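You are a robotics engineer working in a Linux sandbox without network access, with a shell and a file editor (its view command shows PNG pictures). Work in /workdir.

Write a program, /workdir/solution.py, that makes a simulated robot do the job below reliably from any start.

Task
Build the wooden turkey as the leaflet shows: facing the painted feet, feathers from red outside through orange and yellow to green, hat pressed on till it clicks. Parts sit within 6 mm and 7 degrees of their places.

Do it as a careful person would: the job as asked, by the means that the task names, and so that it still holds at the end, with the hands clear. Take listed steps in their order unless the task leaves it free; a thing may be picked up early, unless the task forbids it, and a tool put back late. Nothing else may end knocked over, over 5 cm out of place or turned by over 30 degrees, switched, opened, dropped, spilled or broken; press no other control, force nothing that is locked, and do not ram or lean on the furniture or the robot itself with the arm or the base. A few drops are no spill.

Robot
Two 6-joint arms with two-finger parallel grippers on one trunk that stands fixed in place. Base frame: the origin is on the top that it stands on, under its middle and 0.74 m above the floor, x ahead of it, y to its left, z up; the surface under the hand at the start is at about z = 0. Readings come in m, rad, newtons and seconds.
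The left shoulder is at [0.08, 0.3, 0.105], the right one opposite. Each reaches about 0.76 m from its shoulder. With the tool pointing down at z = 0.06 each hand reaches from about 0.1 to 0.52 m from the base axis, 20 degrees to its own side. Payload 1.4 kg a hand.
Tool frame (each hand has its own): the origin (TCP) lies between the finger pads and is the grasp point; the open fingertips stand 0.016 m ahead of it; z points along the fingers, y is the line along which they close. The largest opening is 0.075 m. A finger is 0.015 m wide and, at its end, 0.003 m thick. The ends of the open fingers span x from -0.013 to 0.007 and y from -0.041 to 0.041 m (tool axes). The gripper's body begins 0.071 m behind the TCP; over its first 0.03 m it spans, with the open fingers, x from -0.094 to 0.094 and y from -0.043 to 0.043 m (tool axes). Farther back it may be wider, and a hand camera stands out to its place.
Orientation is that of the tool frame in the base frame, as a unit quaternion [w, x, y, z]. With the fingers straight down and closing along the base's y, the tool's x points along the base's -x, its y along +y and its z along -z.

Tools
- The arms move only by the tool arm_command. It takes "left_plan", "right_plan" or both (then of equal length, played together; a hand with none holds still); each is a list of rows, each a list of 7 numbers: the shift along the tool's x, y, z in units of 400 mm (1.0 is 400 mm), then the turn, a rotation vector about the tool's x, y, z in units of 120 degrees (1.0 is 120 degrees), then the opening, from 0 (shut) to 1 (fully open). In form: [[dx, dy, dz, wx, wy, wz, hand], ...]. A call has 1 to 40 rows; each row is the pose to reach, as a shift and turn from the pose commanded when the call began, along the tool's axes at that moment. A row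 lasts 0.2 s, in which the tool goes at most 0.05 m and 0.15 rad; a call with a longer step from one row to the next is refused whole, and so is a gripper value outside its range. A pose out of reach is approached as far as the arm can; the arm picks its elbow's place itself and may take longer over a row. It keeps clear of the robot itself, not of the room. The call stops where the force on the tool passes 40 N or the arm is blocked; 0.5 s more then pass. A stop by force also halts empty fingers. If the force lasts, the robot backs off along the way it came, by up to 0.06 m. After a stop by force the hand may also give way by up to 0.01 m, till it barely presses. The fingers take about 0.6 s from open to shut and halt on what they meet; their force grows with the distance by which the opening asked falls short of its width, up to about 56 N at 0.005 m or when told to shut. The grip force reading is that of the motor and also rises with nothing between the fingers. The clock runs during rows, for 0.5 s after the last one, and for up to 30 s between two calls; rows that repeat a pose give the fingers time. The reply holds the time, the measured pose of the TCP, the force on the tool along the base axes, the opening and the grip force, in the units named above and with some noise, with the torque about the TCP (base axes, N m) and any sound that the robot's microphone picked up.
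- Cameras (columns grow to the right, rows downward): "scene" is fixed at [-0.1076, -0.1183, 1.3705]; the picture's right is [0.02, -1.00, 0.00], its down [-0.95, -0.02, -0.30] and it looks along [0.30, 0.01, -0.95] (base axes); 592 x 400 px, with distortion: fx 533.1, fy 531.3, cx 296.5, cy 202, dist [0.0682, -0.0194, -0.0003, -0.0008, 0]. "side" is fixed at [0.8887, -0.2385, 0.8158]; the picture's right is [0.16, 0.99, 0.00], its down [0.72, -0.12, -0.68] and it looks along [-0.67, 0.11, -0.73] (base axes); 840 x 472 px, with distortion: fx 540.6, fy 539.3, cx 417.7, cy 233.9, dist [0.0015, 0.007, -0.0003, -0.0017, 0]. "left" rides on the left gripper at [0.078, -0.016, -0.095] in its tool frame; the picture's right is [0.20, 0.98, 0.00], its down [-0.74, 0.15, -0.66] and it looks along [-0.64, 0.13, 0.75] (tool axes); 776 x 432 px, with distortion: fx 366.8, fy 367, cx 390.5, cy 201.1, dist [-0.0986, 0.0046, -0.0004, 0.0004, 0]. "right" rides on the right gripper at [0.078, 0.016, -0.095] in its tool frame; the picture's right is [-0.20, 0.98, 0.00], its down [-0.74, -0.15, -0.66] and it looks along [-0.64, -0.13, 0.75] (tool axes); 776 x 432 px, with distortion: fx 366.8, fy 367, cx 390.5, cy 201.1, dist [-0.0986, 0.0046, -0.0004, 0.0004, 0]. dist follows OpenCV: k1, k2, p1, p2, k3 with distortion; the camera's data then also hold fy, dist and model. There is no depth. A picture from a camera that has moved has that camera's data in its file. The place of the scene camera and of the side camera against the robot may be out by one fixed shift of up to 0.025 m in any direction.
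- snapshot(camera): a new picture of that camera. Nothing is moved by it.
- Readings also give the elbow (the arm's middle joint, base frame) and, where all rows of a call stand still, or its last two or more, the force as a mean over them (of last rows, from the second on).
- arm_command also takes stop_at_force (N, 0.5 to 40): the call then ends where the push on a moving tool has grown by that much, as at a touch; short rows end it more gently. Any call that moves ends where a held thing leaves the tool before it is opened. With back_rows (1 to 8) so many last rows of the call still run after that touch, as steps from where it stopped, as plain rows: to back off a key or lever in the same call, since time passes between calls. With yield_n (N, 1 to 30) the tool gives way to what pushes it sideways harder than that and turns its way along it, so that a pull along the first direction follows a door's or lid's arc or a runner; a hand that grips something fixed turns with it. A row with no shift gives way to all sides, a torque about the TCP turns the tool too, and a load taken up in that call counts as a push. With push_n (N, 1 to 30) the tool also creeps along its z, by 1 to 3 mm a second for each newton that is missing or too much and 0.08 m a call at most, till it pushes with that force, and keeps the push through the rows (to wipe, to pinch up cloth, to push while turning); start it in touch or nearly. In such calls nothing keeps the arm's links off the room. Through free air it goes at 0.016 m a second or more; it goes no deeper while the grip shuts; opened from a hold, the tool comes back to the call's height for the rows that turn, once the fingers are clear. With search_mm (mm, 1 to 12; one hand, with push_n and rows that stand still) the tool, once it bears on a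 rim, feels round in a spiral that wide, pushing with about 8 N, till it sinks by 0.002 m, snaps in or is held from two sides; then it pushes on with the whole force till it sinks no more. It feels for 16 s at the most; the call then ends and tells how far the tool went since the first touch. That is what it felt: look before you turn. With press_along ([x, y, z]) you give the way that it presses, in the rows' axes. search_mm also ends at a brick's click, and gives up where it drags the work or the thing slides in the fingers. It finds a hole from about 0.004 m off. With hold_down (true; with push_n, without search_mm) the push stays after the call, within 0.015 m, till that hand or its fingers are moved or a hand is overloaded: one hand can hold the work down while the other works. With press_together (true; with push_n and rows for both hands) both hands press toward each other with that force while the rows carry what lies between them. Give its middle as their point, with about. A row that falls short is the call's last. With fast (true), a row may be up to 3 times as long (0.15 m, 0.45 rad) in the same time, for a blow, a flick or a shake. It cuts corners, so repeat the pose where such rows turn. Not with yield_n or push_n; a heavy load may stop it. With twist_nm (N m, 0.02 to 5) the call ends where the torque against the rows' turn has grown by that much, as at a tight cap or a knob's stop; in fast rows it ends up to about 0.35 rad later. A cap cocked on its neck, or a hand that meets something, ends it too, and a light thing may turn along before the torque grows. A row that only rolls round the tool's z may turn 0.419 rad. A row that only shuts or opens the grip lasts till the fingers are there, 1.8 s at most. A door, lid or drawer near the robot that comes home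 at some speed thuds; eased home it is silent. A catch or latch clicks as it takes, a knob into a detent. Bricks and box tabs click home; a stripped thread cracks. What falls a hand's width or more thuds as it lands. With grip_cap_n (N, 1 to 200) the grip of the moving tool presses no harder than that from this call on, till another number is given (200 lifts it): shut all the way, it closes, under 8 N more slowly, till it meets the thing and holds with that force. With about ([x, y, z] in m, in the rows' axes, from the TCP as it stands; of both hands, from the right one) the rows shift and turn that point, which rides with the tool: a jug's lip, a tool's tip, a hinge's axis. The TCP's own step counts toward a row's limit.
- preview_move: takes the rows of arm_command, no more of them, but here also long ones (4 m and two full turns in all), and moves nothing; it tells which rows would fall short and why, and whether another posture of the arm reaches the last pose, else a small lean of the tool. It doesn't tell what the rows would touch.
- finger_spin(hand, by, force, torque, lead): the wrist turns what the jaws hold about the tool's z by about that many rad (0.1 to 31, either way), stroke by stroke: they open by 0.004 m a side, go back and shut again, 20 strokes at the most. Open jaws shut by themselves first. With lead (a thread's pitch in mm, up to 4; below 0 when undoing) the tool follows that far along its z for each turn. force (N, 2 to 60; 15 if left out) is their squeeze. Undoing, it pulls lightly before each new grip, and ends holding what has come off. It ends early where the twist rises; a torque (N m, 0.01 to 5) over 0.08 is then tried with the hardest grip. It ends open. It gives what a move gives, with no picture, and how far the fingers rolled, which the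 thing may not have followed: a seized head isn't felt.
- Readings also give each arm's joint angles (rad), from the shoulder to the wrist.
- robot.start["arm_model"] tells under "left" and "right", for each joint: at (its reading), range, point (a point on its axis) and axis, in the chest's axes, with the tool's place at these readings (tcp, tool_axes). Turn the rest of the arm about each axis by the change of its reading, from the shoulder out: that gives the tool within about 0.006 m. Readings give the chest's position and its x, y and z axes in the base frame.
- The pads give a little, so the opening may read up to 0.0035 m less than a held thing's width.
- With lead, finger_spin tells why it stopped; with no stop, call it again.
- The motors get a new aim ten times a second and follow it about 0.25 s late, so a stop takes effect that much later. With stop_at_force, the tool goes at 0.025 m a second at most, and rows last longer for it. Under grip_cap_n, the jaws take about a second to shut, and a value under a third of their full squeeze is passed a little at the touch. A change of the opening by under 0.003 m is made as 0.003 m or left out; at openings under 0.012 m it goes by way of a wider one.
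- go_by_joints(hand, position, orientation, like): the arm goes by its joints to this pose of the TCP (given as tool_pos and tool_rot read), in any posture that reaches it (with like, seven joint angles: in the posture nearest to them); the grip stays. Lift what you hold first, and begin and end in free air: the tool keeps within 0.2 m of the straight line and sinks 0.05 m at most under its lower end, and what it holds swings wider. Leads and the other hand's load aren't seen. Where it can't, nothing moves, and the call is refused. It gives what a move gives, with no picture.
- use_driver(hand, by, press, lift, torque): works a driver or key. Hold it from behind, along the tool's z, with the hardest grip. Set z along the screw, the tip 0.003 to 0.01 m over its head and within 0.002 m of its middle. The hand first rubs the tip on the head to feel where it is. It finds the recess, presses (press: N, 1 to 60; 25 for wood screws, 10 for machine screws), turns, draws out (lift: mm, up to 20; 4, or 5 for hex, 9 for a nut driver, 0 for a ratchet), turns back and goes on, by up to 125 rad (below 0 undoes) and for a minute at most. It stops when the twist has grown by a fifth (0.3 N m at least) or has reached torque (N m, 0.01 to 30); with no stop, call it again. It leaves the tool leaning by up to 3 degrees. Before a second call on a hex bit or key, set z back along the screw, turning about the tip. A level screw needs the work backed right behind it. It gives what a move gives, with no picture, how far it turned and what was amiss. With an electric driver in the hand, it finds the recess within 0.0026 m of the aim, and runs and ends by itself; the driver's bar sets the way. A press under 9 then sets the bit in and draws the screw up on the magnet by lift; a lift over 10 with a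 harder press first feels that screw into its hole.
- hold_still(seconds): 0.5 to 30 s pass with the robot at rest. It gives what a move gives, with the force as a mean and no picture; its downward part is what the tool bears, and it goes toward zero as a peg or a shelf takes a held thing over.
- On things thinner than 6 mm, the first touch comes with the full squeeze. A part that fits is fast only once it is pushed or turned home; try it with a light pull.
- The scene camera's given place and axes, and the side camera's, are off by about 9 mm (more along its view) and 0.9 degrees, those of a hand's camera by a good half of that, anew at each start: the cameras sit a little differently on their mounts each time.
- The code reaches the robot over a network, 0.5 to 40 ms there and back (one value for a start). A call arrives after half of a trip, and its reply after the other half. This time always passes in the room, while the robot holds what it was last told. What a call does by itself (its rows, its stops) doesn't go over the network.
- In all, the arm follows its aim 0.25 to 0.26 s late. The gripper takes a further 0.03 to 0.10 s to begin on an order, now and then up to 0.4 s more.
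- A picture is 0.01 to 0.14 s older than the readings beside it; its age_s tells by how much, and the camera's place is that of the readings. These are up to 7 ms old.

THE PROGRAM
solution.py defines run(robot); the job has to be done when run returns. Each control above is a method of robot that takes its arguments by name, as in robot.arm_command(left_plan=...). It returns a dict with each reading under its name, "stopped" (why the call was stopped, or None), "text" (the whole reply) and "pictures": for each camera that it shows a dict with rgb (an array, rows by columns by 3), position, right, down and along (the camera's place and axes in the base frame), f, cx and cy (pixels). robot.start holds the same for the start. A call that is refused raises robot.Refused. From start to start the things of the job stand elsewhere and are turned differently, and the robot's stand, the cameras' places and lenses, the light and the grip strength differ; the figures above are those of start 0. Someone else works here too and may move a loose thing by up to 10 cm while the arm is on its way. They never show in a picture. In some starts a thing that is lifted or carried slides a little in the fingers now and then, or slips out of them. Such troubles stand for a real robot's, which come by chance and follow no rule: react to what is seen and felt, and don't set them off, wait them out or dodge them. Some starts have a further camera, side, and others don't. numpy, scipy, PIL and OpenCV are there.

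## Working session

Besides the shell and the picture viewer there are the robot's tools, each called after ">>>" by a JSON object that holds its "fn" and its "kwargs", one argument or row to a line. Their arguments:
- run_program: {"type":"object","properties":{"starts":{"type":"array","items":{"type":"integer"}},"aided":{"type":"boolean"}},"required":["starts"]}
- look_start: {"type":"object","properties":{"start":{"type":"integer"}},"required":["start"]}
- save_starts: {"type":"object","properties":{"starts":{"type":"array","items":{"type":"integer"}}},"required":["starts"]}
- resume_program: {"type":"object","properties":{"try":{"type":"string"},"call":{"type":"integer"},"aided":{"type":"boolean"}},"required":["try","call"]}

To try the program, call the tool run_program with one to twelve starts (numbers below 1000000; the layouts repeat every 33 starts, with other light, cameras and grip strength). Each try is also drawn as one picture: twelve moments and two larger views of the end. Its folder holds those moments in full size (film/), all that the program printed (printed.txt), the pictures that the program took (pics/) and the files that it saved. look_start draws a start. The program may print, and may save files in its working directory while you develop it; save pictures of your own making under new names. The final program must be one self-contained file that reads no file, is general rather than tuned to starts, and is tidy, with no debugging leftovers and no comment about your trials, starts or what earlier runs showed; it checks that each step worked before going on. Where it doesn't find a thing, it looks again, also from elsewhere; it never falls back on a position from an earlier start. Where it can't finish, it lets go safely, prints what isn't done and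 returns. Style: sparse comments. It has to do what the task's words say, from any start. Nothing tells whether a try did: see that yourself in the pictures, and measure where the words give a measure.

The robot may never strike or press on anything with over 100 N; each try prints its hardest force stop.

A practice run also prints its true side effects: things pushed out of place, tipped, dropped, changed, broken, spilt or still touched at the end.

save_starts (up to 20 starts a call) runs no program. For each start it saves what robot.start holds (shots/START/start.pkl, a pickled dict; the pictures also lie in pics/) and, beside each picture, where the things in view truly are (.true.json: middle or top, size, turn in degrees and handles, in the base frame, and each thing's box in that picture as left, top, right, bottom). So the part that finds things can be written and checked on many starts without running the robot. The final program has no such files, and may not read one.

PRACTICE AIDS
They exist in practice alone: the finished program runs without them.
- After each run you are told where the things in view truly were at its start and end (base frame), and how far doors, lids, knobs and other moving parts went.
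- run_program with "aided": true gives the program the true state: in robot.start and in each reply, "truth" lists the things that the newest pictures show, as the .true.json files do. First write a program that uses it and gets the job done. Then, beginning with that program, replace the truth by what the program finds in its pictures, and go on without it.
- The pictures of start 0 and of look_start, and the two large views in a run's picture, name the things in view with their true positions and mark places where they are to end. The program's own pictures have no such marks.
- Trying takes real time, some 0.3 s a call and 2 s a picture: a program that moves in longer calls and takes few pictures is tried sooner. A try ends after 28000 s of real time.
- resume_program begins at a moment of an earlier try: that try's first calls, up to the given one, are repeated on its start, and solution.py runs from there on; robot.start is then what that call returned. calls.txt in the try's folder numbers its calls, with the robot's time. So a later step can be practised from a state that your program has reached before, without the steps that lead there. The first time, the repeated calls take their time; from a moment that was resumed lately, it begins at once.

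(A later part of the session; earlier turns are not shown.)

```bash
cd /workdir; cat src/e_world.py src/f_find.py
```

```text
from d_vision import *

# ---------------------------------------------------------------- what is believed of the world

STATES = 220
FLEX = np.array([0, 2, 2, 8, 8, 8]) / 1000
DRIFT = np.array([2, 1.5, 1.5, 3, 3, 4]) / 1000
BACKLASH = 0.003


class Belief:
    """A Kalman filter over the errors of the arms, the cameras and the things."""

    def __init__(self):
        self.P, self.parts, self.used = np.zeros((STATES, STATES)), [], 0

    def allot(self, owner, cov):
        slot = slice(self.used, self.used + len(cov))
        self.used, self.P[slot, slot] = slot.stop, cov
        self.parts.append(owner)
        return slot

    def relative(self, base, node):
        """The pose of node in base, and the step in its own axes per change of the state."""
        T = node.pose()
        return inv(base.pose()) @ T, adjoint(inv(T)) @ (node.slope() - base.slope())

    def doubt(self, base, node):
        J = self.relative(base, node)[1]
        return J @ self.P @ J.T

    def update(self, base, node, measured, H, pull=0):
        """Take in that node stands at the measured pose in base, with information H."""
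        total = np.zeros(STATES)
        for _ in range(3):
            T, J = self.relative(base, node)
            PJ = self.P @ J.T
            gain = PJ @ np.linalg.inv(np.eye(6) + H @ J @ PJ)
            change = gain @ (H @ (unstep(inv(T) @ measured) + J @ total) + pull) - total
            for part in self.parts:
                part.correct(change[part.slot])
            total += change
            if np.abs(change).max() < 0.004:
                break
        self.P -= gain @ H @ PJ.T
        self.P = (self.P + self.P.T) / 2


class Node:
    """A pose that is known up to a small step, relative to a parent."""

    def __init__(self, belief, parent, local, cov):
        self.belief, self.parent, self.local = belief, parent, local
        self.slot = belief.allot(self, cov)

    def pose(self):
        return self.local if self.parent is None else self.parent.pose() @ self.local

    def slope(self):
        J = np.zeros((6, STATES)) if self.parent is None else self.parent.slope()
        J[:, self.slot] = adjoint(self.pose())
        return J

    def correct(self, change):
        self.local = self.local @ step(change)

    def loosen(self, cov):
        self.belief.P[self.slot, self.slot] += cov

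    def reset(self, parent, local, cov):
        self.parent, self.local = parent, local
        self.belief.P[self.slot] = self.belief.P[:, self.slot] = 0
        self.loosen(cov)

    def rebase(self, parent, relabel=np.eye(4)):
        """Hang the node on another parent where it is, perhaps with its axes turned by a symmetry."""
        T, J = self.belief.relative(parent, self)
        F = np.eye(STATES)
        F[self.slot] = adjoint(inv(relabel)) @ J
        self.belief.P = F @ self.belief.P @ F.T
        self.parent, self.local = parent, T @ relabel


class Arm:
    """An arm's tool frame, from its readings and what is learnt of their errors."""

    def __init__(self, belief, hand):
        self.hand, self.belief = hand, belief
        self.foot = Node(belief, None, pose(FOOT[hand]), spread(12, 0.9))
        self.errors = np.concatenate([np.zeros(6), FLEX, np.zeros(6)])
        self.slot = belief.allot(self, np.diag(np.concatenate([[0.025] * 3, [0.045] * 3, 0.5 * FLEX, DRIFT]) ** 2))
        self.q, self.slack, self.torques = None, np.zeros(6), np.zeros(6)
        self.width, self.held, self.cached = OPENING, None, None

    def base(self):
        return self.foot.local @ pose(-FOOT[self.hand])

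    def read(self, tool, q):
        """Take in the readings of the tool's pose and of the joints, which are both rounded."""
        frames = link_frames(self.hand, q)
        weights = 0.0004 / np.array([0.0001] * 3 + [0.001] * 3)
        J = weights[:, None] * adjoint(inv(frames[6])) @ joint_twists(frames)
        q = q + np.linalg.solve(np.eye(6) + J.T @ J, J.T @ (weights * unstep(inv(frames[6]) @ tool)))
        moved = q - (q if self.q is None else self.q)
        self.q, self.cached = q, None
        self.torques = gravity_torques(link_frames(self.hand, q), self.held.kind.mass if self.held else 0)
        self.slack = self.slack_after(moved, self.torques)
        keep = np.exp(-np.abs(moved) / 0.15 - np.abs(moved).max() / 0.5)
        drift, P = np.arange(self.slot.stop - 6, self.slot.stop), self.belief.P
        self.errors[12:] *= keep
        P[drift] *= keep[:, None]
        P[:, drift] *= keep
        P[drift, drift] += (1 - keep ** 2) * DRIFT ** 2

    def slack_after(self, moved, torques):
        return np.where(np.abs(torques) > 0.05, np.sign(torques) * BACKLASH, np.clip(self.slack - moved, -BACKLASH, BACKLASH))

    def bend(self, torques):
        return self.errors[:6] + self.errors[6:12] * torques + self.errors[12:]

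    def angles(self):
        """The joints' true angles."""
        return self.q + self.bend(self.torques) + self.slack

    def frames(self, angles=None):
        if angles is not None:
            return self.base() @ link_frames(self.hand, angles)
        if self.cached is None:
            self.cached = self.frames(self.angles())
        return self.cached

    def pose(self):
        return self.frames()[6]

    def slope(self):
        J, twists = self.foot.slope(), joint_twists(self.frames())
        J[:, self.slot] = np.hstack([twists, twists * self.torques, twists])
        return J

    def correct(self, change):
        self.errors += change
        self.cached = None

    def loosen(self):
        drift = np.arange(self.slot.stop - 6, self.slot.stop)
        self.belief.P[drift, drift] += (1.5 * DRIFT) ** 2

    def solve(self, T):
        """True joint angles for tool poses, and their room to the ends of both the joints and their readings."""
        q, room = inverse(self.hand, inv(self.base()) @ T)
        reading = q - self.errors[:6]
        return q, np.minimum(room, np.minimum(reading - Q_LOW, Q_HIGH - reading).min(-1))

    def shapes(self, angles=None):
        return arm_shapes(self.hand, self.frames(angles), self.width)


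class Thing(Node):
    def __init__(self, belief, name):
        super().__init__(belief, None, np.eye(4), spread(0, 0))
        self.name, self.kind, self.shape = name, KINDS[name], KINDS[name].shape
        self.found, self.misses = False, 0

    def chain(self):
        """The thing and those that it stands in."""
        return [self] + (self.parent.chain() if isinstance(self.parent, Thing) else [])

    def known(self):
        return all(t.found for t in self.chain())

    def middle(self):
        return apply(self.pose(), self.shape.middle)

    def level_spread(self, T, mm, degrees, rise=0.3, tilt=None):
        """Covariance of a slide and a turn on a level top, for the thing at T."""
        tilt = (self.kind.wobble if self.kind.grasps else 0.1) if tilt is None else tilt
        A = adjoint(inv(T) @ pose(apply(T, self.shape.middle)))
        return A @ spread(np.array([mm, mm, rise]), np.array([tilt, tilt, degrees])) @ A.T

    def play(self):
        """Covariance of the part's pose in a socket."""
        lean = np.array([1.0, 0.5, 0.4] if self.kind.mass > 0.1 else [2.0, 2.5, 2.5])
        A = adjoint(pose(-Z * self.kind.tenon / 2))
        return A @ spread(0.3, lean) @ A.T

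    def leeway(self):
        """How far the thing may have been nudged or have slid unnoticed."""
        if self.parent is None:
            return self.level_spread(self.pose(), 8, 6)
        if isinstance(self.parent, Arm):
            A = adjoint(inv(self.local))
            return A @ spread(np.array([4, 0.3, 4]), np.array([0.7, 8, 0.7])) @ A.T
        return 2 * self.play() + spread(np.array([0, 0, 1.5]), 0)


class World:
    def __init__(self, start):
        self.rng = np.random.default_rng(0)
        self.belief = belief = Belief()
        self.ground = Node(belief, None, np.eye(4), spread(0, 0))
        self.arms = {hand: Arm(belief, hand) for hand in HANDS}
        self.things = [Thing(belief, name) for name in
                       ("stand", "rack", "quiver", "leaflet", "tail", "body", "wing", "wing", "head", "hat", "green") + FEATHERS[:3] * 2]
        self.cameras, self.balance = {}, {}
        self.take_readings(start)
        for name, picture in start["pictures"].items():
            self.balance[name] = np.array([0.05, 0.05, 4.8, 1]) * 0.1
            view = View(name, picture, self.balance[name])
            if name not in HANDS:
                self.cameras[name] = Node(belief, None, view.given, spread(np.array([12, 12, 16]), 0.9))
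                continue
            mount = inv(forward(name, self.arms[name].q)) @ view.given
            self.cameras[name] = Node(belief, self.arms[name], mount, spread(np.array([3.5, 3.5, 5]), 0.4))
            self.see_fingers(view, self.arms[name])

    def named(self, name):
        return [t for t in self.things if t.name == name]

    def take_readings(self, reply):
        for hand, arm in self.arms.items():
            R = Rotation.from_quat(np.roll(reply[hand + "_tool_rot"], -1)).as_matrix()
            arm.read(pose(reply[hand + "_tool_pos"], R), joints_of(hand, reply[hand + "_joint angles"]))
            arm.width = reply[hand + "_gripper_width"]

    def view_of(self, name, picture):
        return View(name, picture, self.balance[name])

    def known(self):
        return [t for t in self.things if t.known()]

    def scene(self, name, without=None, C=None):
        """All that is known to be there, as shapes with poses in a camera; without a thing, or an arm's fingers."""
        C = inv(self.cameras[name].pose() if C is None else C)
        shapes = [(t.shape, t.pose()) for t in self.known() if t is not without] + [(POLE, np.eye(4))]
        for hand, arm in self.arms.items():
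            shapes += [(s, T) for s, T in arm.shapes()[6 * (arm is without):] if hand != name or s is not CAMERA[hand]]
            shapes.append((FOOT_SHAPE, arm.foot.local))
        return [(s, C @ T) for s, T in shapes]

    def see_fingers(self, view, arm):
        """A hand's own fingers tell how its camera sits, the other hand's how the two arms stand to each other."""
        camera = self.cameras[view.name]
        T, J = self.belief.relative(camera, arm)
        fit = Fit(view, both_fingers(round(arm.width, 3)), T, J @ self.belief.P @ J.T, self.scene(view.name, arm), self.rng)
        if fit.good(0.5) and fit.surprise < 30:
            self.take_in(camera, arm, fit, spread(0.5, 0.2))
        return fit

    def take_in(self, camera, node, fit, floor):
        soften = np.linalg.inv(np.eye(6) + fit.information @ floor)
        self.belief.update(camera, node, fit.pose, soften @ fit.information, soften @ fit.pull)

    def fit(self, view, thing):
        T, J = self.belief.relative(self.cameras[view.name], thing)
        return Fit(view, thing.shape, T, J @ self.belief.P @ J.T + spread(0.15, 0.1), self.scene(view.name, thing), self.rng)

    def accept(self, view, thing, fit):
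        self.take_in(self.cameras[view.name], thing, fit, spread(0.12, 0.12))
        thing.misses = 0
        return True

    def track_closely(self, view, thing):
        fit = self.fit(view, thing)
        return fit.good(0.78) and fit.surprise < 16 and self.accept(view, thing, fit)

    def track_widely(self, view, thing, seen):
        """Look for a thing where it should be and around there. True: seen, False: missed, None: cannot tell."""
        fit, saved = self.fit(view, thing), self.belief.P.copy()
        for loose in thing.chain():
            if seen.get(loose):
                break
            loose.loosen(loose.leeway())
        second = self.fit(view, thing)
        better = second.support > fit.support + 0.1 and second.support * second.size > 1.08 * fit.support * fit.size
        if second.good(0.65) and (better or fit.good() and fit.surprise > 25):
            return self.accept(view, thing, second)
        self.belief.P = saved
        if fit.good():
            return self.accept(view, thing, fit)
        if fit.size > 35 and max(fit.support, second.support - 0.15) < 0.45:
            thing.misses += 1
            return False
        return None

    def observe(self, view, only=None):
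        """Track the things in view, those first that show most."""
        if view.name in HANDS and gap(*(arm.pose() for arm in self.arms.values()))[0] < 0.25:
            self.see_fingers(view, self.arms[other_hand(view.name)])
        C = inv(self.cameras[view.name].pose())
        sizes = {t: Outline(view, t.shape, C @ t.pose(), self.scene(view.name, t)).weight.sum()
                 for t in self.known() if (t.name != "leaflet" if only is None else t in only)}
        things = sorted((t for t in sizes if sizes[t] >= 10), key=lambda t: -sizes[t])
        seen = {t: self.track_closely(view, t) for t in things}
        standing = [t for t in things if not isinstance(t.parent, Arm)]
        if view.name in HANDS and standing and not any(seen[t] for t in standing):
            self.arms[view.name].loosen()
        for thing in things:
            seen[thing] = seen[thing] or self.track_widely(view, thing, seen)
        return {t: seen.get(t) for t in self.things}
from e_world import *

# ---------------------------------------------------------------- finding things anywhere

AREA = ((-0.1, 0.85), (-0.9, 0.9))


class Finder:
    """Looks in one view for things whose place is not known."""

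    def __init__(self, world, view):
        self.world, self.view = world, view
        self.camera = world.cameras[view.name]

    def hidden(self, paint):
        """Mask of the pixels that show the robot, or known things of this paint."""
        view = self.view
        grid = np.stack(np.meshgrid(np.arange(1, view.width, 4), np.arange(1, view.height, 4)), -1)
        seen = cast(view.ray(grid.reshape(-1, 2)), self.world.scene(view.name))[1].reshape(grid.shape[:2])
        robot = np.isin(seen, [PAINTS.index("grey"), PAINTS.index("black")]).astype(np.uint8)
        mask = (seen == paint) | (cv2.dilate(robot, np.ones((3, 3), np.uint8)) > 0)
        return np.kron(mask, np.ones((4, 4), bool))[:view.height, :view.width]

    def on_tops(self, kind):
        """Poses at rest on the table where the picture has a patch of the kind's colour and shape."""
        view, C = self.view, self.camera.pose()
        cell = max(0.002, kind.shape.radius / 28)
        evidence = np.where(self.hidden(kind.paint), 0, view.layer(kind.paint) - 0.3).astype(np.float32)
        out = []
        for rest in kind.rests:
            level = apply(rest, kind.shape.middle)[2]
            origin = np.array([AREA[0][0], AREA[1][0]])
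            xy = np.stack(np.meshgrid(np.arange(*AREA[0], cell), np.arange(*AREA[1], cell)), -1).astype(np.float32)
            P = apply(inv(C), np.dstack([xy, np.full(xy.shape[:2], level)]))
            px = view.pixel(P).astype(np.float32)
            top = cv2.remap(evidence, px, None, cv2.INTER_LINEAR) * (P[..., 2] > 0.05) * (np.abs(P[..., :2]).max(-1) < 1.3 * P[..., 2])
            soft = cv2.GaussianBlur(np.maximum(top, 0), (0, 0), 0.3 * kind.shape.radius / cell)
            size = int(kind.shape.radius / cell)
            peaks = np.argwhere((soft == cv2.dilate(soft, np.ones((size, size), np.uint8))) & (soft > 0.03))
            pad = 3 * size
            top = np.pad(top.astype(np.float32), pad)
            for row, col in peaks[np.argsort(-soft[tuple(peaks.T)])[:5]]:
                spot = origin + np.array([col, row]) * cell
                for yaw in np.arange(0, 2 * math.pi / self.symmetry(kind, rest), rad(12)):
                    T = pose([*spot, 0], rot(Z * yaw)) @ rest
                    if kind is KINDS["leaflet"] and T[:2, 1] @ unit(spot) < 0.3:
                        continue
                    stamp = self.stamp(kind.shape, T, level, spot, cell, 2 * size)
                    scores = cv2.matchTemplate(top[row:row + 2 * pad + 1, col:col + 2 * pad + 1], stamp, cv2.TM_CCORR)
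                    _, score, _, where = cv2.minMaxLoc(scores)
                    out.append((score, shifted(T, [*((np.array(where) - size) * cell), 0]), None))
        return out

    @staticmethod
    def symmetry(kind, rest):
        return len(kind.turns) if rest[2, 2] > 0.99 else 1

    def stamp(self, shape, T, level, spot, cell, half):
        """The shape's shadow from the camera on a level plane: weights that reward it filled and its surround empty."""
        eye, mask = self.camera.pose()[:3, 3], np.zeros((2 * half + 1,) * 2, np.uint8)
        for solid in shape.solids:
            if solid.paint == shape.solids[0].paint:
                P = apply(T, solid.corners) - eye
                flat = (eye + P * ((level - eye[2]) / np.minimum(P[:, 2:], -0.01)))[:, :2]
                cv2.fillConvexPoly(mask, cv2.convexHull(np.rint(((flat - spot) / cell + half) * 8).astype(np.int32)), 1, shift=3)
        ring = cv2.dilate(mask, np.ones((7, 7), np.uint8)) - mask
        return (mask / max(mask.sum(), 1) - 0.7 * ring / max(ring.sum(), 1)).astype(np.float32)

    def in_holders(self, thing):
        """Poses in the holders' free sockets, by how well the picture's colour fits there."""
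        out, C = [], inv(self.camera.pose())
        scene = self.world.scene(self.view.name)
        for holder in self.world.known():
            for name, socket in HOLDS.get(holder.name, ()):
                for T in (holder.pose() @ t @ socket for t in holder.kind.turns):
                    if name != ("feather" if thing.name in FEATHERS else thing.name) or self.taken(thing, T, holder):
                        continue
                    P = apply(C @ T, (thing.shape.probes[thing.shape.probes[:, 2] > 0.005] - thing.shape.middle) * 0.8 + thing.shape.middle)
                    px = self.view.pixel(P)
                    shown = (P[:, 2] > 0.03) & self.view.inside(px)
                    shown[shown] = cast(P[shown] / P[shown, 2:], scene)[0] > P[shown, 2]
                    if shown.mean() > 0.4:
                        out.append((self.view.read(self.view.layer(thing.kind.paint), px[shown]).mean() - 0.1, T, holder))
        return out

    def taken(self, thing, T, holder=None):
        """Would the thing at T cut into another one?"""
        points = apply(T, np.vstack([thing.shape.middle, (thing.shape.corners + thing.shape.middle) / 2]))
        return any(t.shape.distance(apply(inv(t.pose()), points)).min() < -0.001 for t in self.world.known() if t is not holder)

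    def guesses(self, thing):
        """The likeliest poses, each with a score and the holder that it stands in."""
        out = []
        for score, T, holder in sorted(self.in_holders(thing) + self.on_tops(thing.kind), key=lambda g: -g[0]):
            if score < 0.15 or len(out) == 5:
                break
            if not self.taken(thing, T, holder) and not any(d < 0.02 and a < 0.45 for d, a in (gap(T, g[1]) for g in out)):
                out.append((score, T, holder))
        return out

    def find(self, thing, least=0.65):
        """Search the view for a thing. Where it is not found, what was believed of it stays."""
        world, best = self.world, None
        before, saved = thing.pose(), (thing.found, thing.parent, thing.local, world.belief.P.copy())

        def put(T, holder, mm, degrees):
            if holder:
                thing.reset(holder, inv(holder.pose()) @ T, thing.play())
            else:
                T = min((T @ t for t in thing.kind.turns), key=lambda U: gap(U, before)[1])
                thing.reset(None, T, thing.level_spread(T, mm, degrees))

        thing.found = False
        guesses = self.guesses(thing)
        thing.found = True
        for score, T, holder in guesses:
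            put(T, holder, 4 + 40 * thing.shape.radius, 7)
            fit = world.fit(self.view, thing)
            merit = (fit.support + fit.painted + score) / 2 + (0.1 if holder else 0)
            if fit.good(least) and fit.painted > least - 0.15 and (best is None or merit > best[0]):
                best = merit, fit, T, holder
        if best is None:
            thing.found, thing.parent, thing.local, world.belief.P = saved
            return False
        put(*best[2:], 60, 20)
        world.take_in(self.camera, thing, best[1], spread(0.3, 0.3))
        thing.misses = 0
        return True

    def find_missing(self):
        absent = set()
        for thing in self.world.things:
            if not thing.found and thing.name not in absent and not self.find(thing):
                absent.add(thing.name)
```

```bash
cd /workdir; cat src/g_space.py src/h_plan.py
```

```text
from f_find import *

# ---------------------------------------------------------------- free space and paths

SLAB = lump(box((-2000, 2000), (-2000, 2000), (-500, 0)))
SLACKS = (0, 0, 0.001, 0.001, 0.003, 0.003, 0.005, 0.006, 0.008, 0.01, 0.01)
FAR = 0.03
PARKED = np.array([0, -0.75, 1.85, 1.2, 0, 0])


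def clearance(movers, obstacles, cap=FAR):
    """Least distance, up to cap, for each of n moments. Both lists hold (shape, pose, slack); movers have n poses."""
    out = np.full(len(movers[0][1]), cap)
    to_local = inv(np.array([np.broadcast_to(T, movers[0][1].shape) for _, T, _ in obstacles])
                   if any(T.ndim == 3 for _, T, _ in obstacles) else np.array([T[None] for _, T, _ in obstacles]))
    middles, halves, slacks = (np.array(c)[:, None] for c in zip(*[(s.middle, s.half, k) for s, _, k in obstacles]))
    for shape, T, slack in movers:
        centre = T[:, :3, :3] @ shape.middle + T[:, :3, 3]
        local = (to_local[..., :3, :3] @ centre[..., None])[..., 0] + to_local[..., :3, 3]
        apart = np.linalg.norm(np.maximum(np.abs(local - middles) - halves, 0), axis=-1) - shape.radius - slack - slacks
        for m in np.flatnonzero((apart < out).any(1)):
            n = np.flatnonzero((apart[m] < out) & (out > -0.004))
            if len(n):
                M = (to_local[m, n] if to_local.shape[1] > 1 else to_local[m]) @ T[n]
                points = shape.probes @ np.swapaxes(M[:, :3, :3], 1, 2) + M[:, None, :3, 3]
                both = slack + slacks[m, 0]
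                out[n] = np.minimum(out[n], obstacles[m][0].distance(points, cap + both).min(1) - both)
    return out


def slackened(shapes, extra=0.0):
    return [(s, T, k + extra) for (s, T), k in zip(shapes, SLACKS)]


class Space:
    """Where one arm is free to be. The other arm counts where it stands, unless alone is set."""

    def __init__(self, world, hand, alone=False, ignore=()):
        self.world, self.arm = world, world.arms[hand]
        self.other = other = world.arms[HANDS[hand == "left"]]
        self.things = [t for t in world.known() if t is not self.arm.held and t not in ignore and not (alone and t is other.held)]
        edges = np.concatenate([apply(t.pose(), t.shape.corners)[:, 1] for t in world.known() if t.parent is None] + [[0.39, -0.8]])
        self.fixed = [(SLAB, np.eye(4), 0), (POLE, np.eye(4), 0.012), (FOOT_SHAPE, other.foot.local, 0.005),
                      (SLAB, frame([0, edges.max() + 0.07, 0], -Y, Z), 0), (SLAB, frame([0, edges.min() - 0.1, 0], Y, Z), 0),
                      (SLAB, frame([-0.25, 0, 0], X, Z), 0)]
        if not alone:
            self.fixed += slackened(other.shapes(), 0.002)

    def obstacles(self, without=()):
        return self.fixed + [(t.shape, t.pose(), 0.012 if t.name == "leaflet" else 0) for t in self.things if t not in without]

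    def of_arm(self, Q, width, cap=FAR, extra=()):
        """Clearance of the arm at true joint angles Q from the room and from itself."""
        frames = self.arm.frames(Q)
        shapes = slackened(arm_shapes(self.arm.hand, frames, width))
        out = clearance(shapes, self.obstacles() + list(extra), cap)
        own = [(LINK_SHAPES[1], frames[:, 1], -0.004), (FOOT_SHAPE, self.arm.foot.local, 0)]
        out = np.minimum(out, clearance(shapes[:8] + shapes[10:], own, cap) + 0.003)
        out = np.minimum(out, clearance(shapes[7:8], [(LINK_SHAPES[2], frames[:, 2], -0.015)], cap) + 0.003)
        ahead = (frames[:, 4, :2, 3] - self.arm.foot.local[:2, 3]) * np.column_stack([np.cos(Q[:, 0]), np.sin(Q[:, 0])])
        return np.where(ahead.sum(1) > 0.05, out, -1)

    def of_load(self, Q, shape, local, cap=FAR):
        frames = self.arm.frames(Q)
        own = [(LINK_SHAPES[i], frames[:, i], 0) for i in (1, 2)] + [(FOOT_SHAPE, self.arm.foot.local, 0)]
        load = [(shape, frames[:, 6] @ local, 0)]
        return np.minimum(clearance(load, self.obstacles(), cap), clearance(load, own, cap))

    def at(self, Q, cap=FAR):
        out, held = self.of_arm(Q, self.arm.width, cap), self.arm.held
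        return out if held is None else np.minimum(out, self.of_load(Q, held.shape, held.local, cap))

    def path(self, goal, margin=0.02):
        """Corners of a free path in joint space from where the arm is, or None."""
        start, rng = self.arm.angles(), self.world.rng
        ends = np.array([start, goal])
        at_ends = np.minimum(self.at(ends), margin) - 0.0015
        offsets = self.arm.errors[:6]
        low, high = Q_LOW + np.maximum(offsets, 0) + 0.06, Q_HIGH + np.minimum(offsets, 0) - 0.06

        def reach(a, b):
            """The share of the way from a to b that is free."""
            Q = between(a, b)
            needed = np.minimum((at_ends + 0.12 * sweep(Q[:, None] - ends)).min(1), margin)
            for part in np.array_split(np.arange(len(Q)), len(Q) // 25 + 1):
                blocked = self.at(Q[part], margin + 0.001) < needed[part]
                if blocked.any():
                    return max(part[blocked.argmax()] - 2, 0) / len(Q)
            return 1.0

        def shorten(corners):
            out = corners[:1]
            while len(corners) > 1:
                k = next(k for k in range(len(corners) - 1, 0, -1) if k == 1 or reach(corners[0], corners[k]) == 1)
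                corners = corners[k:]
                out.append(corners[0])
            return out

        if reach(start, goal) == 1:
            return [start, goal]
        trees = [[[start]], [[goal]]]
        for attempt in range(260):
            grown, met = trees[attempt % 2], trees[1 - attempt % 2]
            aim = self.escape(grown[0][0], attempt // 2, low, high)
            if aim is None:
                mix = rng.uniform(0, 1, 6)
                aim = np.clip(mix * start + (1 - mix) * goal + rng.normal(size=6) * (0.3 + attempt / 250) - 0.3 * np.eye(6)[1], low, high)
            branch = grown[0] if attempt < 8 else min(grown, key=lambda b: sweep(b[-1] - aim))
            share = reach(branch[-1], aim)
            if share * sweep(aim - branch[-1]) < 0.02:
                continue
            branch = branch + [branch[-1] + share * (aim - branch[-1])]
            grown.append(branch)
            for other in sorted(met, key=lambda b: sweep(b[-1] - branch[-1]))[:2]:
                if reach(branch[-1], other[-1]) == 1:
                    corners = branch + other[::-1]
                    return shorten(corners if attempt % 2 == 0 else corners[::-1])
        return None

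    def escape(self, q, attempt, low, high):
        """Likely first moves out of a tight place."""
        if attempt in (0, 3):
            return np.clip(q - np.eye(6)[1] * (0.5 + 0.1 * attempt), low, high)
        if attempt in (1, 2):
            T = self.arm.frames(q)[6]
            out, room = self.arm.solve(shifted(T, 0.08 * (Z if attempt == 1 else -T[:3, 2])))
            return np.clip(out, low, high) if room > -0.3 else None
        return None


def sweep(change):
    """About how far parts of the arm move for a change of the joint angles."""
    return np.linalg.norm(change * [0.5, 0.5, 0.45, 0.3, 0.25, 0.16], axis=-1)


def between(a, b, spacing=0.014):
    return np.linspace(a, b, int(sweep(b - a) / spacing) + 2)
from g_space import *

# ---------------------------------------------------------------- choosing grasps

STANDOFF = 0.055
HOVER = 0.014
HANDOVER_COST = 1.6


def squeeze_cost(room, clear):
    """Cost of little room to the joints' ends and little clearance; infinite where there is too little."""
    cost = (np.maximum(0.3 - room, 0) / 0.2) ** 2 + (np.maximum(0.008 - clear, 0) / 0.005) ** 2
    return np.where((room > 0.03) & (clear > 0.0012), cost, np.inf)


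class Hold:
    """One way for a hand to hold a part at a site: the tool stands at site @ turn @ grasp."""

    def __init__(self, hand, grasp, turn, cost, opening=OPENING, back=None):
        self.hand, self.grasp, self.turn, self.cost, self.opening, self.back = hand, grasp, turn, cost, opening, back

    def tool(self, site):
        return site @ self.turn @ self.grasp.pose


class Site:
    """A pose where a part stands or is to stand, and the straight way out of it."""

    def __init__(self, thing, T, socket, seating=False):
        self.thing, self.pose, self.seating = thing, T, seating
        self.axis = T[:3, 2] if socket else Z
        self.rise = (thing.kind.tenon if socket else 0.015) + HOVER


def holds(world, site, hand, grasps, grace=0.0):
    """The ways in which the hand can reach a site with these grasps, take or leave the part and go, cheapest first."""
    thing, arm = site.thing, world.arms[hand]
    space = Space(world, hand, alone=True, ignore=[thing])
    pairs = [(g, t) for g in grasps for t in thing.kind.turns]
    tools = np.array([site.pose @ t @ g.pose for g, t in pairs])
    stages = [arm.solve(shifted(tools, site.axis * site.rise * s)) for s in (0, 0.5, 1)]
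    room = np.min([r for _, r in stages], 0) + 20 * grace
    out = []
    for width in {g.width for g in grasps}:
        k = np.array([i for i, (g, _) in enumerate(pairs) if g.width == width and room[i] > 0.03], int)
        clear = np.full(len(k), 0.012)
        for Q, _ in stages:
            if len(k):
                clear = np.minimum(clear, space.of_arm(Q[k], width, 0.012) + grace)
                k, clear = k[clear > 0.0012], clear[clear > 0.0012]
        best = [None] * len(k)
        for gape in (0.03, 0.016, 0.008):
            opening = min(width + gape, OPENING)
            for way, length in ((0, STANDOFF), (1, STANDOFF), (0, 0.6 * STANDOFF), (6, STANDOFF), (1, 0.6 * STANDOFF)):
                j = np.array([j for j, b in enumerate(best) if b is None or b.cost > pairs[k[j]][0].cost
                              + squeeze_cost(room[k[j]], clear[j]) + 1.0], int)
                if not len(j):
                    continue
                T = tools[k[j]]
                back = unit(-T[:, :3, 2] + way * 1.5 * site.axis) * length
                solved = [arm.solve(shifted(T, back * s)) for s in (0, 0.3, 0.6, 1)]
                free = space.of_arm(np.concatenate([q for q, _ in solved]), opening, 0.012, [(thing.shape, site.pose, -0.002)])
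                free = free.reshape(4, -1).min(0) + grace
                costs = squeeze_cost(np.minimum(room[k[j]], solved[-1][1] + 0.03 + 20 * grace), np.minimum(clear[j], free))
                costs += 0.1 * min(way, 2) + 10 * (STANDOFF - length) + 8 * (0.03 - gape)
                for i, cost, b in zip(j, costs, back):
                    grasp, turn_ = pairs[k[i]]
                    if np.isfinite(cost) and (best[i] is None or cost + grasp.cost < best[i].cost):
                        best[i] = Hold(hand, grasp, turn_, cost + grasp.cost, opening, b)
        out += [b for b in best if b]
    for hold in out:
        slant = 1 + hold.tool(site.pose)[:3, 2] @ site.axis
        hold.cost += slant * (0.9 if site.seating else 0.3)
    return sorted(out, key=lambda h: h.cost)


class Meeting:
    """A pose of the part at which one hand passes it to the other."""

    def __init__(self, site, giver, taker):
        self.site, self.giver, self.taker = site, giver, taker


def with_standoff(hand, T, width, gape):
    """The gripper's shapes shut and open on its way to the poses T."""
    backed = np.concatenate([T @ pose(-Z * d) for d in (0, 0.02, 0.04)])
    return [slackened(hand_shapes(hand, backed, w)) for w in (width, min(width + gape, OPENING))]


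def apart(giver, takers):
    """Clearance between a holding gripper and others that come to the same part, when they come and when it leaves."""
    hand, width = takers[0].hand, takers[0].grasp.width
    T = np.array([t.turn @ t.grasp.pose for t in takers])
    shut = slackened(hand_shapes(giver.hand, giver.grasp.pose, giver.grasp.width))
    out = clearance(with_standoff(hand, T, width, 0.024)[1], shut, 0.012).reshape(3, -1).min(0)
    k = np.flatnonzero(out > 0.002)
    if len(k):
        local = inv(T[k]) @ giver.grasp.pose
        still = slackened(hand_shapes(hand, np.eye(4), width))
        for shapes in with_standoff(giver.hand, local, giver.grasp.width, 0.016):
            out[k] = np.minimum(out[k], clearance(shapes, still, 0.012).reshape(3, -1).min(0))
    return out


def meeting(world, thing, giver, taker):
    """A pose of the part that both hands reach well, or None."""
    count, rng = 2500, world.rng
    sites = np.tile(np.eye(4), (count, 1, 1))
    sites[:, :3, :3] = Rotation.random(count, rng).as_matrix()
    sites[:, :3, 3] = rng.uniform([0.2, -0.14, 0.2], [0.46, 0.14, 0.42], (count, 3))
    k, room, angles = np.arange(count), np.full(count, 0.45), {}
    for hold in (giver, taker):
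        for back in (0, STANDOFF):
            q, r = world.arms[hold.hand].solve(hold.tool(sites[k]) @ pose(-Z * back))
            angles[hold.hand, back] = np.zeros((count, 6))
            angles[hold.hand, back][k], room[k] = q, np.minimum(room[k], r)
            k = k[room[k] > 0.1]
    k = k[np.argsort(-room[k] + 0.3 * sites[k, 2, 3])[:14]]
    if not len(k):
        return None
    clear = np.full(len(k), 0.025)
    for hold, other in ((giver, taker), (taker, giver)):
        space = Space(world, hold.hand, alone=True, ignore=[thing])
        standing = slackened(space.other.shapes(angles[other.hand, 0][k]))
        for back in (0, STANDOFF):
            Q = angles[hold.hand, back][k]
            clear = np.minimum(clear, space.of_arm(Q, hold.grasp.width + 0.024, 0.025))
            clear = np.minimum(clear, clearance(slackened(space.arm.shapes(Q))[8:], standing, 0.025))
        clear = np.minimum(clear, clearance([(thing.shape, sites[k], 0)], space.obstacles() + standing[8:], 0.025))
    best = np.argmax(np.minimum(clear, 0.02) * 20 + room[k] - 9 * (clear < 0.01))
    return Meeting(sites[k[best]], giver, taker) if clear[best] >= 0.01 else None


class Router:
    """Finds the chain of grasps that takes a part to its goal."""

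    def __init__(self, world, thing, goal):
        self.world, self.thing = world, thing
        self.grasps = thing.kind.grasps
        self.ends = {hand: {} for hand in HANDS}
        self.goal = goal
        for hand in HANDS:
            for hold in holds(world, goal, hand, self.grasps):
                self.ends[hand].setdefault(hold.grasp, hold)

    def takers(self, giver, costs):
        """Holds of the other hand, among the grasps in costs, that can take the part over; cheapest first."""
        hand = HANDS[giver.hand == "left"]
        options = [Hold(hand, g, t, c) for g, c in costs.items() for t in self.thing.kind.turns[:2]
                   if (t @ g.pose)[:3, 2] @ giver.grasp.pose[:3, 2] < 0.5]
        out = []
        for width in {h.grasp.width for h in options}:
            group = [h for h in options if h.grasp.width == width]
            for hold, clear in zip(group, apart(giver, group)):
                hold.cost += float(squeeze_cost(1, clear - 0.002)) + HANDOVER_COST
                hold.opening = min(width + 0.024, OPENING)
                out.append(hold)
        return sorted((h for h in out if np.isfinite(h.cost)), key=lambda h: h.cost)

    def pass_once(self, giver, limit=np.inf):
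        """Cost and meeting for a hand-over after which the part can be set in."""
        giver = Hold(giver.hand, giver.grasp, np.eye(4), 0)
        ends = self.ends[HANDS[giver.hand == "left"]]
        for taker in self.takers(giver, {g: h.cost for g, h in ends.items() if h.cost + HANDOVER_COST < limit})[:6]:
            found = taker.cost < limit and meeting(self.world, self.thing, giver, taker)
            if found:
                return taker.cost, found
        return np.inf, None

    def pass_twice(self, giver):
        giver = Hold(giver.hand, giver.grasp, np.eye(4), 0)
        takers = self.takers(giver, {g: g.cost for g in self.grasps}) if self.ends[giver.hand] else []
        for i in np.argsort([t.cost + self.world.rng.uniform(0, 1) for t in takers])[:25]:
            cost, _ = self.pass_once(takers[i])
            found = np.isfinite(cost) and meeting(self.world, self.thing, giver, takers[i])
            if found:
                return takers[i].cost + cost, found
        return np.inf, None

    def first_hold(self, site):
        """The best hold to pick the part up with, and the cost of the whole chain."""
        starts = {}
        for hold in sorted((h for hand in HANDS for h in holds(self.world, site, hand, self.grasps)), key=lambda h: h.cost):
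            starts.setdefault((hold.hand, hold.grasp), hold)
        starts = list(starts.values())
        direct = [(h.cost + self.ends[h.hand][h.grasp].cost - h.grasp.cost, h) for h in starts if h.grasp in self.ends[h.hand]]
        best, choice = min(direct, key=lambda d: d[0], default=(np.inf, None))
        for hand in HANDS:
            options = [h for h in starts if h.hand == hand]
            for hold in options[:4] + options[4::max(1, len(options) // 6)]:
                if hold.cost + HANDOVER_COST + 0.3 < best:
                    cost = hold.cost + self.pass_once(hold, best - hold.cost - 0.3)[0]
                    best, choice = (cost, hold) if cost < best else (best, choice)
        for hold in starts[:4] + starts[4::8] if choice is None else ():
            cost = hold.cost + self.pass_twice(hold)[0]
            if np.isfinite(cost):
                return hold, cost
        return choice, best


class Step:
    """One step of the leaflet: a kind of part goes into a socket of another."""

    def __init__(self, name, owner, socket):
        self.name, self.owner, self.socket, self.part, self.failures = name, owner, socket, None, 0

    def pose(self):
        return self.owner.pose() @ self.socket

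    def done(self):
        return self.part is not None and self.part.found and self.part.parent is self.owner


def build_steps(world):
    stand, tail, body, head = (world.named(n)[0] for n in ("stand", "tail", "body", "head"))
    steps = [("tail", stand, TAIL_SLOT), ("body", stand, BODY_SLOT)] + [("wing", body, s) for s in WING_SOCKETS]
    steps += [("head", body, NECK_SOCKET), ("hat", head, HAT_SEAT)]
    steps += [(FEATHERS[3 - abs(k)], tail, FAN_SOCKETS[k]) for k in (-3, 3, -2, 2, -1, 1, 0)]
    return [Step(*s) for s in steps]
```

```bash
cd /workdir; cat src/i_pilot.py src/j_job.py
```

```text
from h_plan import *

# ---------------------------------------------------------------- moving and looking

FRICTION = np.array([7, 16, 17, 14, 14, 10]) / 1000
STIFFNESS = np.array([80, 80, 80, 10, 10, 10])


class Mishap(Exception):
    """A step did not work and has to be planned anew."""


class Pilot:
    """Moves the arms and keeps the world up to date."""

    def __init__(self, robot):
        self.robot, self.world = robot, World(robot.start)
        self.arms, self.reply = self.world.arms, robot.start
        self.aim = dict.fromkeys(HANDS)
        self.grip = {hand: min(1.0, arm.width / OPENING) for hand, arm in self.arms.items()}
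        self.lead = {hand: np.array([-FRICTION, FRICTION]) for hand in HANDS}

    def look(self, camera, only=None):
        view = self.world.view_of(camera, self.robot.snapshot(camera=camera)["pictures"][camera])
        self.seen = self.world.observe(view, only)
        return view

    def sees(self, thing, cameras):
        """True where one of the cameras sees the thing, False where it is missed, None where they cannot tell."""
        results = []
        for camera in cameras:
            self.look(camera)
            results.append(self.seen[thing])
        return any(results) or (False if False in results else None)

    def took(self, reply):
        self.reply = reply
        self.world.take_readings(reply)

    def know_aim(self, hand):
        """Rows count from the commanded pose, which stops and presses change: set it anew."""
        if self.aim[hand] is None:
            T = forward(hand, self.arms[hand].q)
            self.took(self.robot.go_by_joints(hand=hand, position=T[:3, 3].tolist(),
                                              orientation=np.roll(Rotation.from_matrix(T[:3, :3]).as_quat(), 1).tolist()))
            self.aim[hand] = T

    def rows(self, hand, poses, grips=None):
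        steps = np.array([unstep(inv(self.aim[hand]) @ T) for T in poses]) / ([0.4] * 3 + [rad(120)] * 3)
        grips = np.full(len(poses), self.grip[hand]) if grips is None else grips
        return {hand + "_plan": np.column_stack([steps, grips]).tolist()}

    def send(self, hand, poses, grips=None, **options):
        """Command these poses, one a row. Raises Mishap where the robot would refuse them or was stopped."""
        for i in range(0, len(poses), 40):
            rows = self.rows(hand, poses[i:i + 40], grips if grips is None else grips[i:i + 40])
            if "every row is in reach" not in self.robot.preview_move(**rows)["text"]:
                raise Mishap(f"the {hand} arm cannot follow the way planned")
            self.took(self.robot.arm_command(**rows, **options))
            self.aim[hand], self.grip[hand] = poses[i:i + 40][-1], rows[hand + "_plan"][-1][6]
            if self.reply["stopped"]:
                self.aim[hand] = None
                raise Mishap(f"the {hand} arm was stopped: {self.reply['stopped']}")

    def commands(self, hand, Q):
        """Joint commands for a run of true angles, ahead of them by each joint's friction and the load's pull."""
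        arm = self.arms[hand]
        load = arm.held.kind.mass if arm.held else 0
        way, anchor, run, out = np.zeros(6), arm.angles(), np.zeros(6), []
        for q, following, frames in zip(Q, np.vstack([Q[1:], Q[-1:]]), link_frames(hand, Q)):
            change = np.where(np.abs(following - anchor) > 0.0015, following - anchor, 0)
            run = np.where(change * way < 0, change, run + change)
            way, anchor = np.sign(run), anchor + change
            lead = np.where(way == 0, self.lead[hand].mean(0), self.lead[hand][(way > 0).astype(int), range(6)])
            torque = gravity_torques(frames, load)
            reading = q - arm.bend(torque) - arm.slack_after(way, torque)
            out.append(reading + lead - (torque - gravity_torques(frames)) / STIFFNESS)
        return np.clip(out, Q_LOW + 0.003, Q_HIGH - 0.003), reading, run

    def paced(self, hand, commands, pace):
        """Poses along a run of joint commands, at most pace apart."""
        poses = forward(hand, np.concatenate([np.linspace(a, b, 6)[1:] for a, b in zip(
            [inverse(hand, self.aim[hand])[0], *commands], commands)]))
        out, last = [], self.aim[hand]
        for T, following in zip(poses, poses[1:]):
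            distance, angle = gap(last, following)
            if distance > pace or angle > min(0.14, 4.5 * pace):
                out.append(last := T)
        return out + [poses[-1]]

    def follow(self, hand, legs, pace, touching=False):
        """Go along runs of true joint angles, pausing between them. In free air, learn the friction from how far they trail."""
        self.know_aim(hand)
        arm, begin = self.arms[hand], self.aim[hand]
        commands, expected, run = self.commands(hand, np.concatenate(legs))
        poses = []
        for leg in np.split(commands, np.cumsum([len(leg) for leg in legs])[:-1]):
            poses += self.paced(hand, leg, pace)
            poses.append(poses[-1])
            self.aim[hand] = poses[-1]
        self.aim[hand] = begin
        self.send(hand, poses)
        clean = (run != 0) & (commands[-1] > Q_LOW + 0.004) & (commands[-1] < Q_HIGH - 0.004)
        for j in np.flatnonzero(clean) if not touching else ():
            self.lead[hand][int(run[j] > 0), j] += 0.5 * np.clip(expected[j] - arm.q[j], -0.015, 0.015)

    def travel(self, hand, goal):
        """Go to true joint angles through free space."""
        for margin in (0.022, 0.012):
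            corners = Space(self.world, hand).path(goal, margin)
            if corners:
                return self.follow(hand, [between(a, b, 0.008) for a, b in zip(corners, corners[1:])], 1.7 * margin)
        raise Mishap(f"no free way for the {hand} arm")

    def angles_for(self, hand, T):
        q, room = self.arms[hand].solve(T)
        if np.min(room) < -0.04:
            raise Mishap(f"a pose is out of the {hand} arm's reach")
        return q

    def slide(self, hand, *goals, pace=0.01, touching=False):
        """Go through true poses in straight lines."""
        poses = [self.arms[hand].pose()]
        for goal in goals:
            start = poses[-1]
            distance, angle = gap(start, goal)
            poses += [blend(start, goal, s) for s in np.linspace(0, 1, int(max(distance, 0.2 * angle) / 0.002) + 2)[1:]]
        self.follow(hand, [self.angles_for(hand, np.array(poses))], pace, touching)

    def press(self, hand, line, force):
        """Push along the z axis of line, with each joint commanded ahead by just its share, so that nothing is levered aside."""
        arm = self.arms[hand]
        torques = np.concatenate([line[:3, 2], np.cross(line[:3, 3], line[:3, 2])]) @ joint_twists(arm.frames()) * force
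        goal = np.clip(arm.q + torques / STIFFNESS + self.lead[hand].mean(0), Q_LOW + 0.003, Q_HIGH - 0.003)
        self.know_aim(hand)
        poses = self.paced(hand, np.linspace(inverse(hand, self.aim[hand])[0], goal, 6)[1:], 0.006)
        self.send(hand, poses + poses[-1:] * 2)

    def relax(self, hand):
        """Stop pressing on whatever the hand touches."""
        self.aim[hand] = None
        self.know_aim(hand)

    def set_fingers(self, hand, width):
        self.know_aim(hand)
        grip = float(np.clip(width / OPENING, 0, 1))
        if abs(grip - self.grip[hand]) > 0.01:
            self.send(hand, [self.aim[hand]] * 3, np.full(3, grip))

    def park(self, hand):
        if sweep(self.arms[hand].angles() - PARKED) > 0.05:
            self.travel(hand, PARKED)

    def viewpoint(self, hand, target, near, far, merit=None):
        """True joint angles from which the hand's camera sees a point, best by merit(sight lines), or None."""
        world, arm, rng, count = self.world, self.arms[hand], self.world.rng, 4000
        sight = unit(rng.normal(size=(count, 3)))
        sight[:, 2] = -np.abs(sight[:, 2])
        distance = rng.uniform(near, far, count)
        ray = unit(np.column_stack([rng.uniform(-0.35, 0.35, count), rng.uniform(-0.3, -0.12, count), np.ones(count)]))
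        axes = []
        for z, y in ((sight, rng.normal(size=(count, 3))), (ray, Y)):
            x = unit(np.cross(y, z))
            axes.append(np.stack([x, np.cross(z, x), z], -1))
        C = np.tile(np.eye(4), (count, 1, 1))
        C[:, :3, :3], C[:, :3, 3] = axes[0] @ np.swapaxes(axes[1], 1, 2), target - sight * distance[:, None]
        Q, room = arm.solve(C @ inv(world.cameras[hand].local))
        cost = distance / near + 0.7 * sweep(Q - arm.angles()) - (merit(sight) if merit else -sight[:, 2])
        order = [k for k in np.argsort(cost) if room[k] > 0.1][:120]
        if not order:
            return None
        free = Space(world, hand).at(Q[order]) > 0.022
        solids = [(s, T) for s, T in world.scene(hand, C=np.eye(4)) if not any(s is own and np.allclose(T, U) for own, U in arm.shapes())]
        for k in np.array(order)[free]:
            to_camera = inv(C[k])
            P = apply(to_camera, target + np.vstack([np.eye(3), -np.eye(3)]) * 0.008)
            if (cast(P / P[:, 2:], [(s, to_camera @ T) for s, T in solids])[0] > P[:, 2] - 0.03).all():
                return Q[k]
        return None
from i_pilot import *

# ---------------------------------------------------------------- the job


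ASIDES = ((0, 0), (0, 0), (0, 0), (1.2, 0), (-1.2, 0), (0, 1.2), (0, -1.2))


class Builder(Pilot):
    def __init__(self, robot):
        super().__init__(robot)
        self.fixed_cameras = [name for name in self.world.cameras if name not in HANDS]
        self.steps = build_steps(self.world)

    # ---- finding

    def scan(self, view):
        """Search a view for what is missing or not where it was."""
        finder = Finder(self.world, view)
        finder.find_missing()
        for thing in self.world.known():
            if self.seen[thing] is False and not self.world.track_closely(view, thing) and not finder.find(thing, 0.75):
                thing.found = thing.misses < 2

    def survey(self):
        world = self.world
        for camera in self.fixed_cameras:
            view = world.view_of(camera, self.robot.start["pictures"][camera])
            self.seen = world.observe(view)
            self.scan(view)
        for hand, arm in self.arms.items():
            raised = arm.angles() - 0.55 * np.eye(6)[1]
            self.follow(hand, [between(arm.angles(), raised), between(raised, PARKED)], 0.035)
        for camera in self.fixed_cameras:
            self.scan(self.look(camera))
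        for hand in HANDS:
            for target in sorted((t for t in world.things[:3] if t.found), key=lambda t: np.linalg.norm(t.middle() - FOOT[hand]))[:2]:
                self.look_at(hand, target.middle())
            self.park(hand)

    def look_at(self, hand, point):
        q = self.viewpoint(hand, point, 0.3, 0.45)
        if q is not None:
            self.travel(hand, q)
            self.scan(self.look(hand))

    # ---- taking

    def site_of(self, thing):
        return Site(thing, thing.pose(), thing.parent is not None)

    def close_on(self, thing, hold):
        """Shut the fingers on a part and hang it on that hand."""
        hand, arm = hold.hand, self.arms[hold.hand]
        self.set_fingers(hand, 0)
        if abs(arm.width - hold.grasp.width + 0.0015) > 0.0035:
            raise Mishap(f"the fingers shut to {arm.width * 1000:.0f} mm on the {thing.name}")
        thing.rebase(arm, hold.turn)
        arm.held, arm.grasp = thing, hold.grasp
        A = adjoint(inv(thing.local))
        thing.loosen(A @ spread(np.array([0.4, 2.5, 0.4]), np.array([2.5, 0.8, 2.5])) @ A.T)
        self.centre_in_hand(arm)

    def centre_in_hand(self, arm):
        """A gripped part lies midway between the pads and square to them."""
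        thing, G = arm.held, arm.grasp.pose
        off = unstep(thing.local @ G)
        square = step(off * [1, 0, 1, 0, 1, 0]) @ inv(G)
        lean = 0.3 if abs(G[1, 1]) > 0.9 and thing.name != "hat" else 3.0
        A = adjoint(thing.local)
        H = A.T @ np.diag([0, 1 / 0.0002 ** 2, 0, 1 / rad(lean) ** 2, 0, 1 / rad(lean) ** 2]) @ A
        self.world.belief.update(arm, thing, square, H)

    def reach_for(self, thing, hold):
        """From the standoff to the grasp, by the cameras of the hands at the part."""
        hand, arm = hold.hand, self.arms[hold.hand]
        eyes = [other_hand(hand), hand] if isinstance(thing.parent, Arm) else [hand]
        for share in (1, 0.35):
            if share < 1:
                self.slide(hand, shifted(hold.tool(thing.pose()), hold.back * share))
            if self.sees(thing, eyes) is False:
                raise Mishap(f"the {thing.name} is not where it was")
        for _ in range(3):
            self.slide(hand, hold.tool(thing.pose()), pace=0.006)
            if gap(arm.pose(), hold.tool(thing.pose()))[0] < 0.0025:
                break

    def pick(self, thing, hold):
        hand, arm = hold.hand, self.arms[hold.hand]
        self.park(other_hand(hand))
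        self.set_fingers(hand, hold.opening)
        self.travel(hand, self.angles_for(hand, shifted(hold.tool(thing.pose()), hold.back)))
        self.reach_for(thing, hold)
        site = self.site_of(thing)
        self.close_on(thing, hold)
        self.slide(hand, shifted(arm.pose(), site.axis * site.rise), pace=0.007)
        self.look(hand)

    def hand_over(self, thing, meeting):
        giver, taker = self.arms[meeting.giver.hand], meeting.taker
        self.park(taker.hand)
        self.set_fingers(taker.hand, taker.opening)
        self.travel(giver.hand, self.angles_for(giver.hand, meeting.site @ inv(thing.local)))
        T = taker.tool(thing.pose())
        taker.back = -STANDOFF * T[:3, 2]
        self.travel(taker.hand, self.angles_for(taker.hand, shifted(T, taker.back)))
        self.reach_for(thing, taker)
        self.close_on(thing, taker)
        giver.held = None
        self.set_fingers(giver.hand, giver.grasp.width + 0.016)
        self.slide(giver.hand, giver.pose() @ pose(-0.045 * Z))
        self.look(taker.hand)
        self.park(giver.hand)

    # ---- setting in

    def tip_offset(self, step, thing):
        """Where the tip of the part's tenon is, from the middle of the socket's mouth."""
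        return apply(inv(step.pose()) @ thing.pose(), -Z * thing.kind.tenon)

    def tip_doubt(self, step, thing):
        A = (inv(step.pose()) @ thing.pose())[:3, :3] @ adjoint(pose(Z * thing.kind.tenon))[:3]
        return A @ self.world.belief.doubt(step.owner, thing) @ A.T

    def helper_view(self, step, hand):
        """Let the free hand's camera see the socket from the front or the back."""
        T = step.pose()
        q = self.viewpoint(hand, apply(T, 0.012 * Z), 0.17, 0.3, lambda sight: 2.5 * np.abs(sight @ T[:3, 1]))
        if q is not None:
            self.travel(hand, q)
        return q is not None

    def seat(self, step, thing, hold):
        """Bring the tenon over the socket by sight and push it home; lift and aim anew where it meets the rim."""
        hand, arm, depth = hold.hand, self.arms[hold.hand], thing.kind.tenon
        eyes, misses = [hand], 0

        def tool(height, aside=(0, 0)):
            return step.pose() @ pose([*aside, height + depth]) @ hold.turn @ inv(thing.local)

        def watch():
            for eye in eyes:
                self.look(eye)
            return self.tip_offset(step, thing)

        def sinks(aside):
            for height in (-0.004, -0.008):
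                self.slide(hand, tool(height, aside), pace=0.0025, touching=True)
                if self.tip_offset(step, thing)[2] > height + 0.003:
                    return False
            return True

        self.travel(hand, self.angles_for(hand, tool(HOVER)))
        watch()
        for attempt in range(30):
            doubt = math.sqrt(np.trace(self.tip_doubt(step, thing)[:2, :2]))
            if len(eyes) == 1 and (misses == 2 or attempt == 0 and doubt > 0.001) and self.helper_view(step, other_hand(hand)):
                eyes.append(other_hand(hand))
            aside = np.array(ASIDES[misses % len(ASIDES)]) / 1000
            self.slide(hand, tool(0.011, aside), tool(0.0025, aside), pace=0.003)
            allowed = 0.001 + 0.00005 * attempt
            if np.abs(self.tip_offset(step, thing)[:2] - aside).max() > 1.6 * allowed or np.abs(watch()[:2] - aside).max() > allowed:
                continue
            if sinks(aside):
                break
            misses += 1
            self.slide(hand, shifted(arm.pose(), 0.011 * step.pose()[:3, 2]), pace=0.006)
            for shaken in step.owner.chain():
                shaken.loosen(0.1 * shaken.leeway())
        else:
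            raise Mishap(f"the {thing.name} does not go in")
        self.slide(hand, tool(-depth - 0.001), pace=0.004, touching=True)
        self.tip_offset(step, thing)
        if thing.name == "hat":
            self.press_hat(hand, step)
        self.relax(hand)
        watch()
        self.let_go(step, thing, hold)

    def press_hat(self, hand, step):
        for force in (6, 10, 14, 18, 22, 26, 30):
            self.press(hand, step.pose() @ pose(R=-np.eye(3)), force)
            self.tip_offset(step, self.arms[hand].held)
            if "click" in self.reply["text"]:
                return

    def let_go(self, step, thing, hold):
        arm = self.arms[hold.hand]
        self.set_fingers(hold.hand, hold.opening)
        arm.held, step.part = None, thing
        thing.reset(step.owner, step.socket.copy(), thing.play() + spread(np.array([0, 0, 2]), 0))
        self.slide(hold.hand, shifted(arm.pose(), hold.back))
        self.look(hold.hand)
        self.tip_offset(step, thing)

    def carry_out(self, step):
        world = self.world
        thing = next((arm.held for arm in self.arms.values() if arm.held), None)
        placed = [s.part for s in self.steps if s.done()]
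        spare = [thing] if thing else [t for t in world.named(step.name) if t.known() and t not in placed]
        if not spare:
            raise Mishap(f"no {step.name} is in sight")
        router = Router(world, spare[0], Site(spare[0], step.pose(), True, True))
        if thing is None:
            plans = [(t, *Router(world, t, Site(t, step.pose(), True, True)).first_hold(self.site_of(t))) for t in spare]
            thing, hold, _ = min(plans, key=lambda p: p[2])
            if hold is None:
                raise Mishap(f"no way is found to set in the {step.name}")
            self.pick(thing, hold)
        for _ in range(4):
            arm = thing.parent
            goal = Site(thing, step.pose(), True, True)
            router = Router(world, thing, goal)
            actual = Grasp(inv(thing.local), arm.grasp.width, arm.grasp.cost)
            ends = holds(world, goal, arm.hand, [actual]) or holds(world, goal, arm.hand, [actual], 0.002)
            giver = Hold(arm.hand, actual, np.eye(4), 0)
            meeting = router.pass_once(giver, ends[0].cost - 0.5 if ends else np.inf)[1]
            if ends and not meeting:
                return self.seat(step, thing, ends[0])
            meeting = meeting or router.pass_twice(giver)[1]
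            if not meeting:
                break
            self.hand_over(thing, meeting)
        raise Mishap(f"no way is found to set in the {step.name} as it is held")
```

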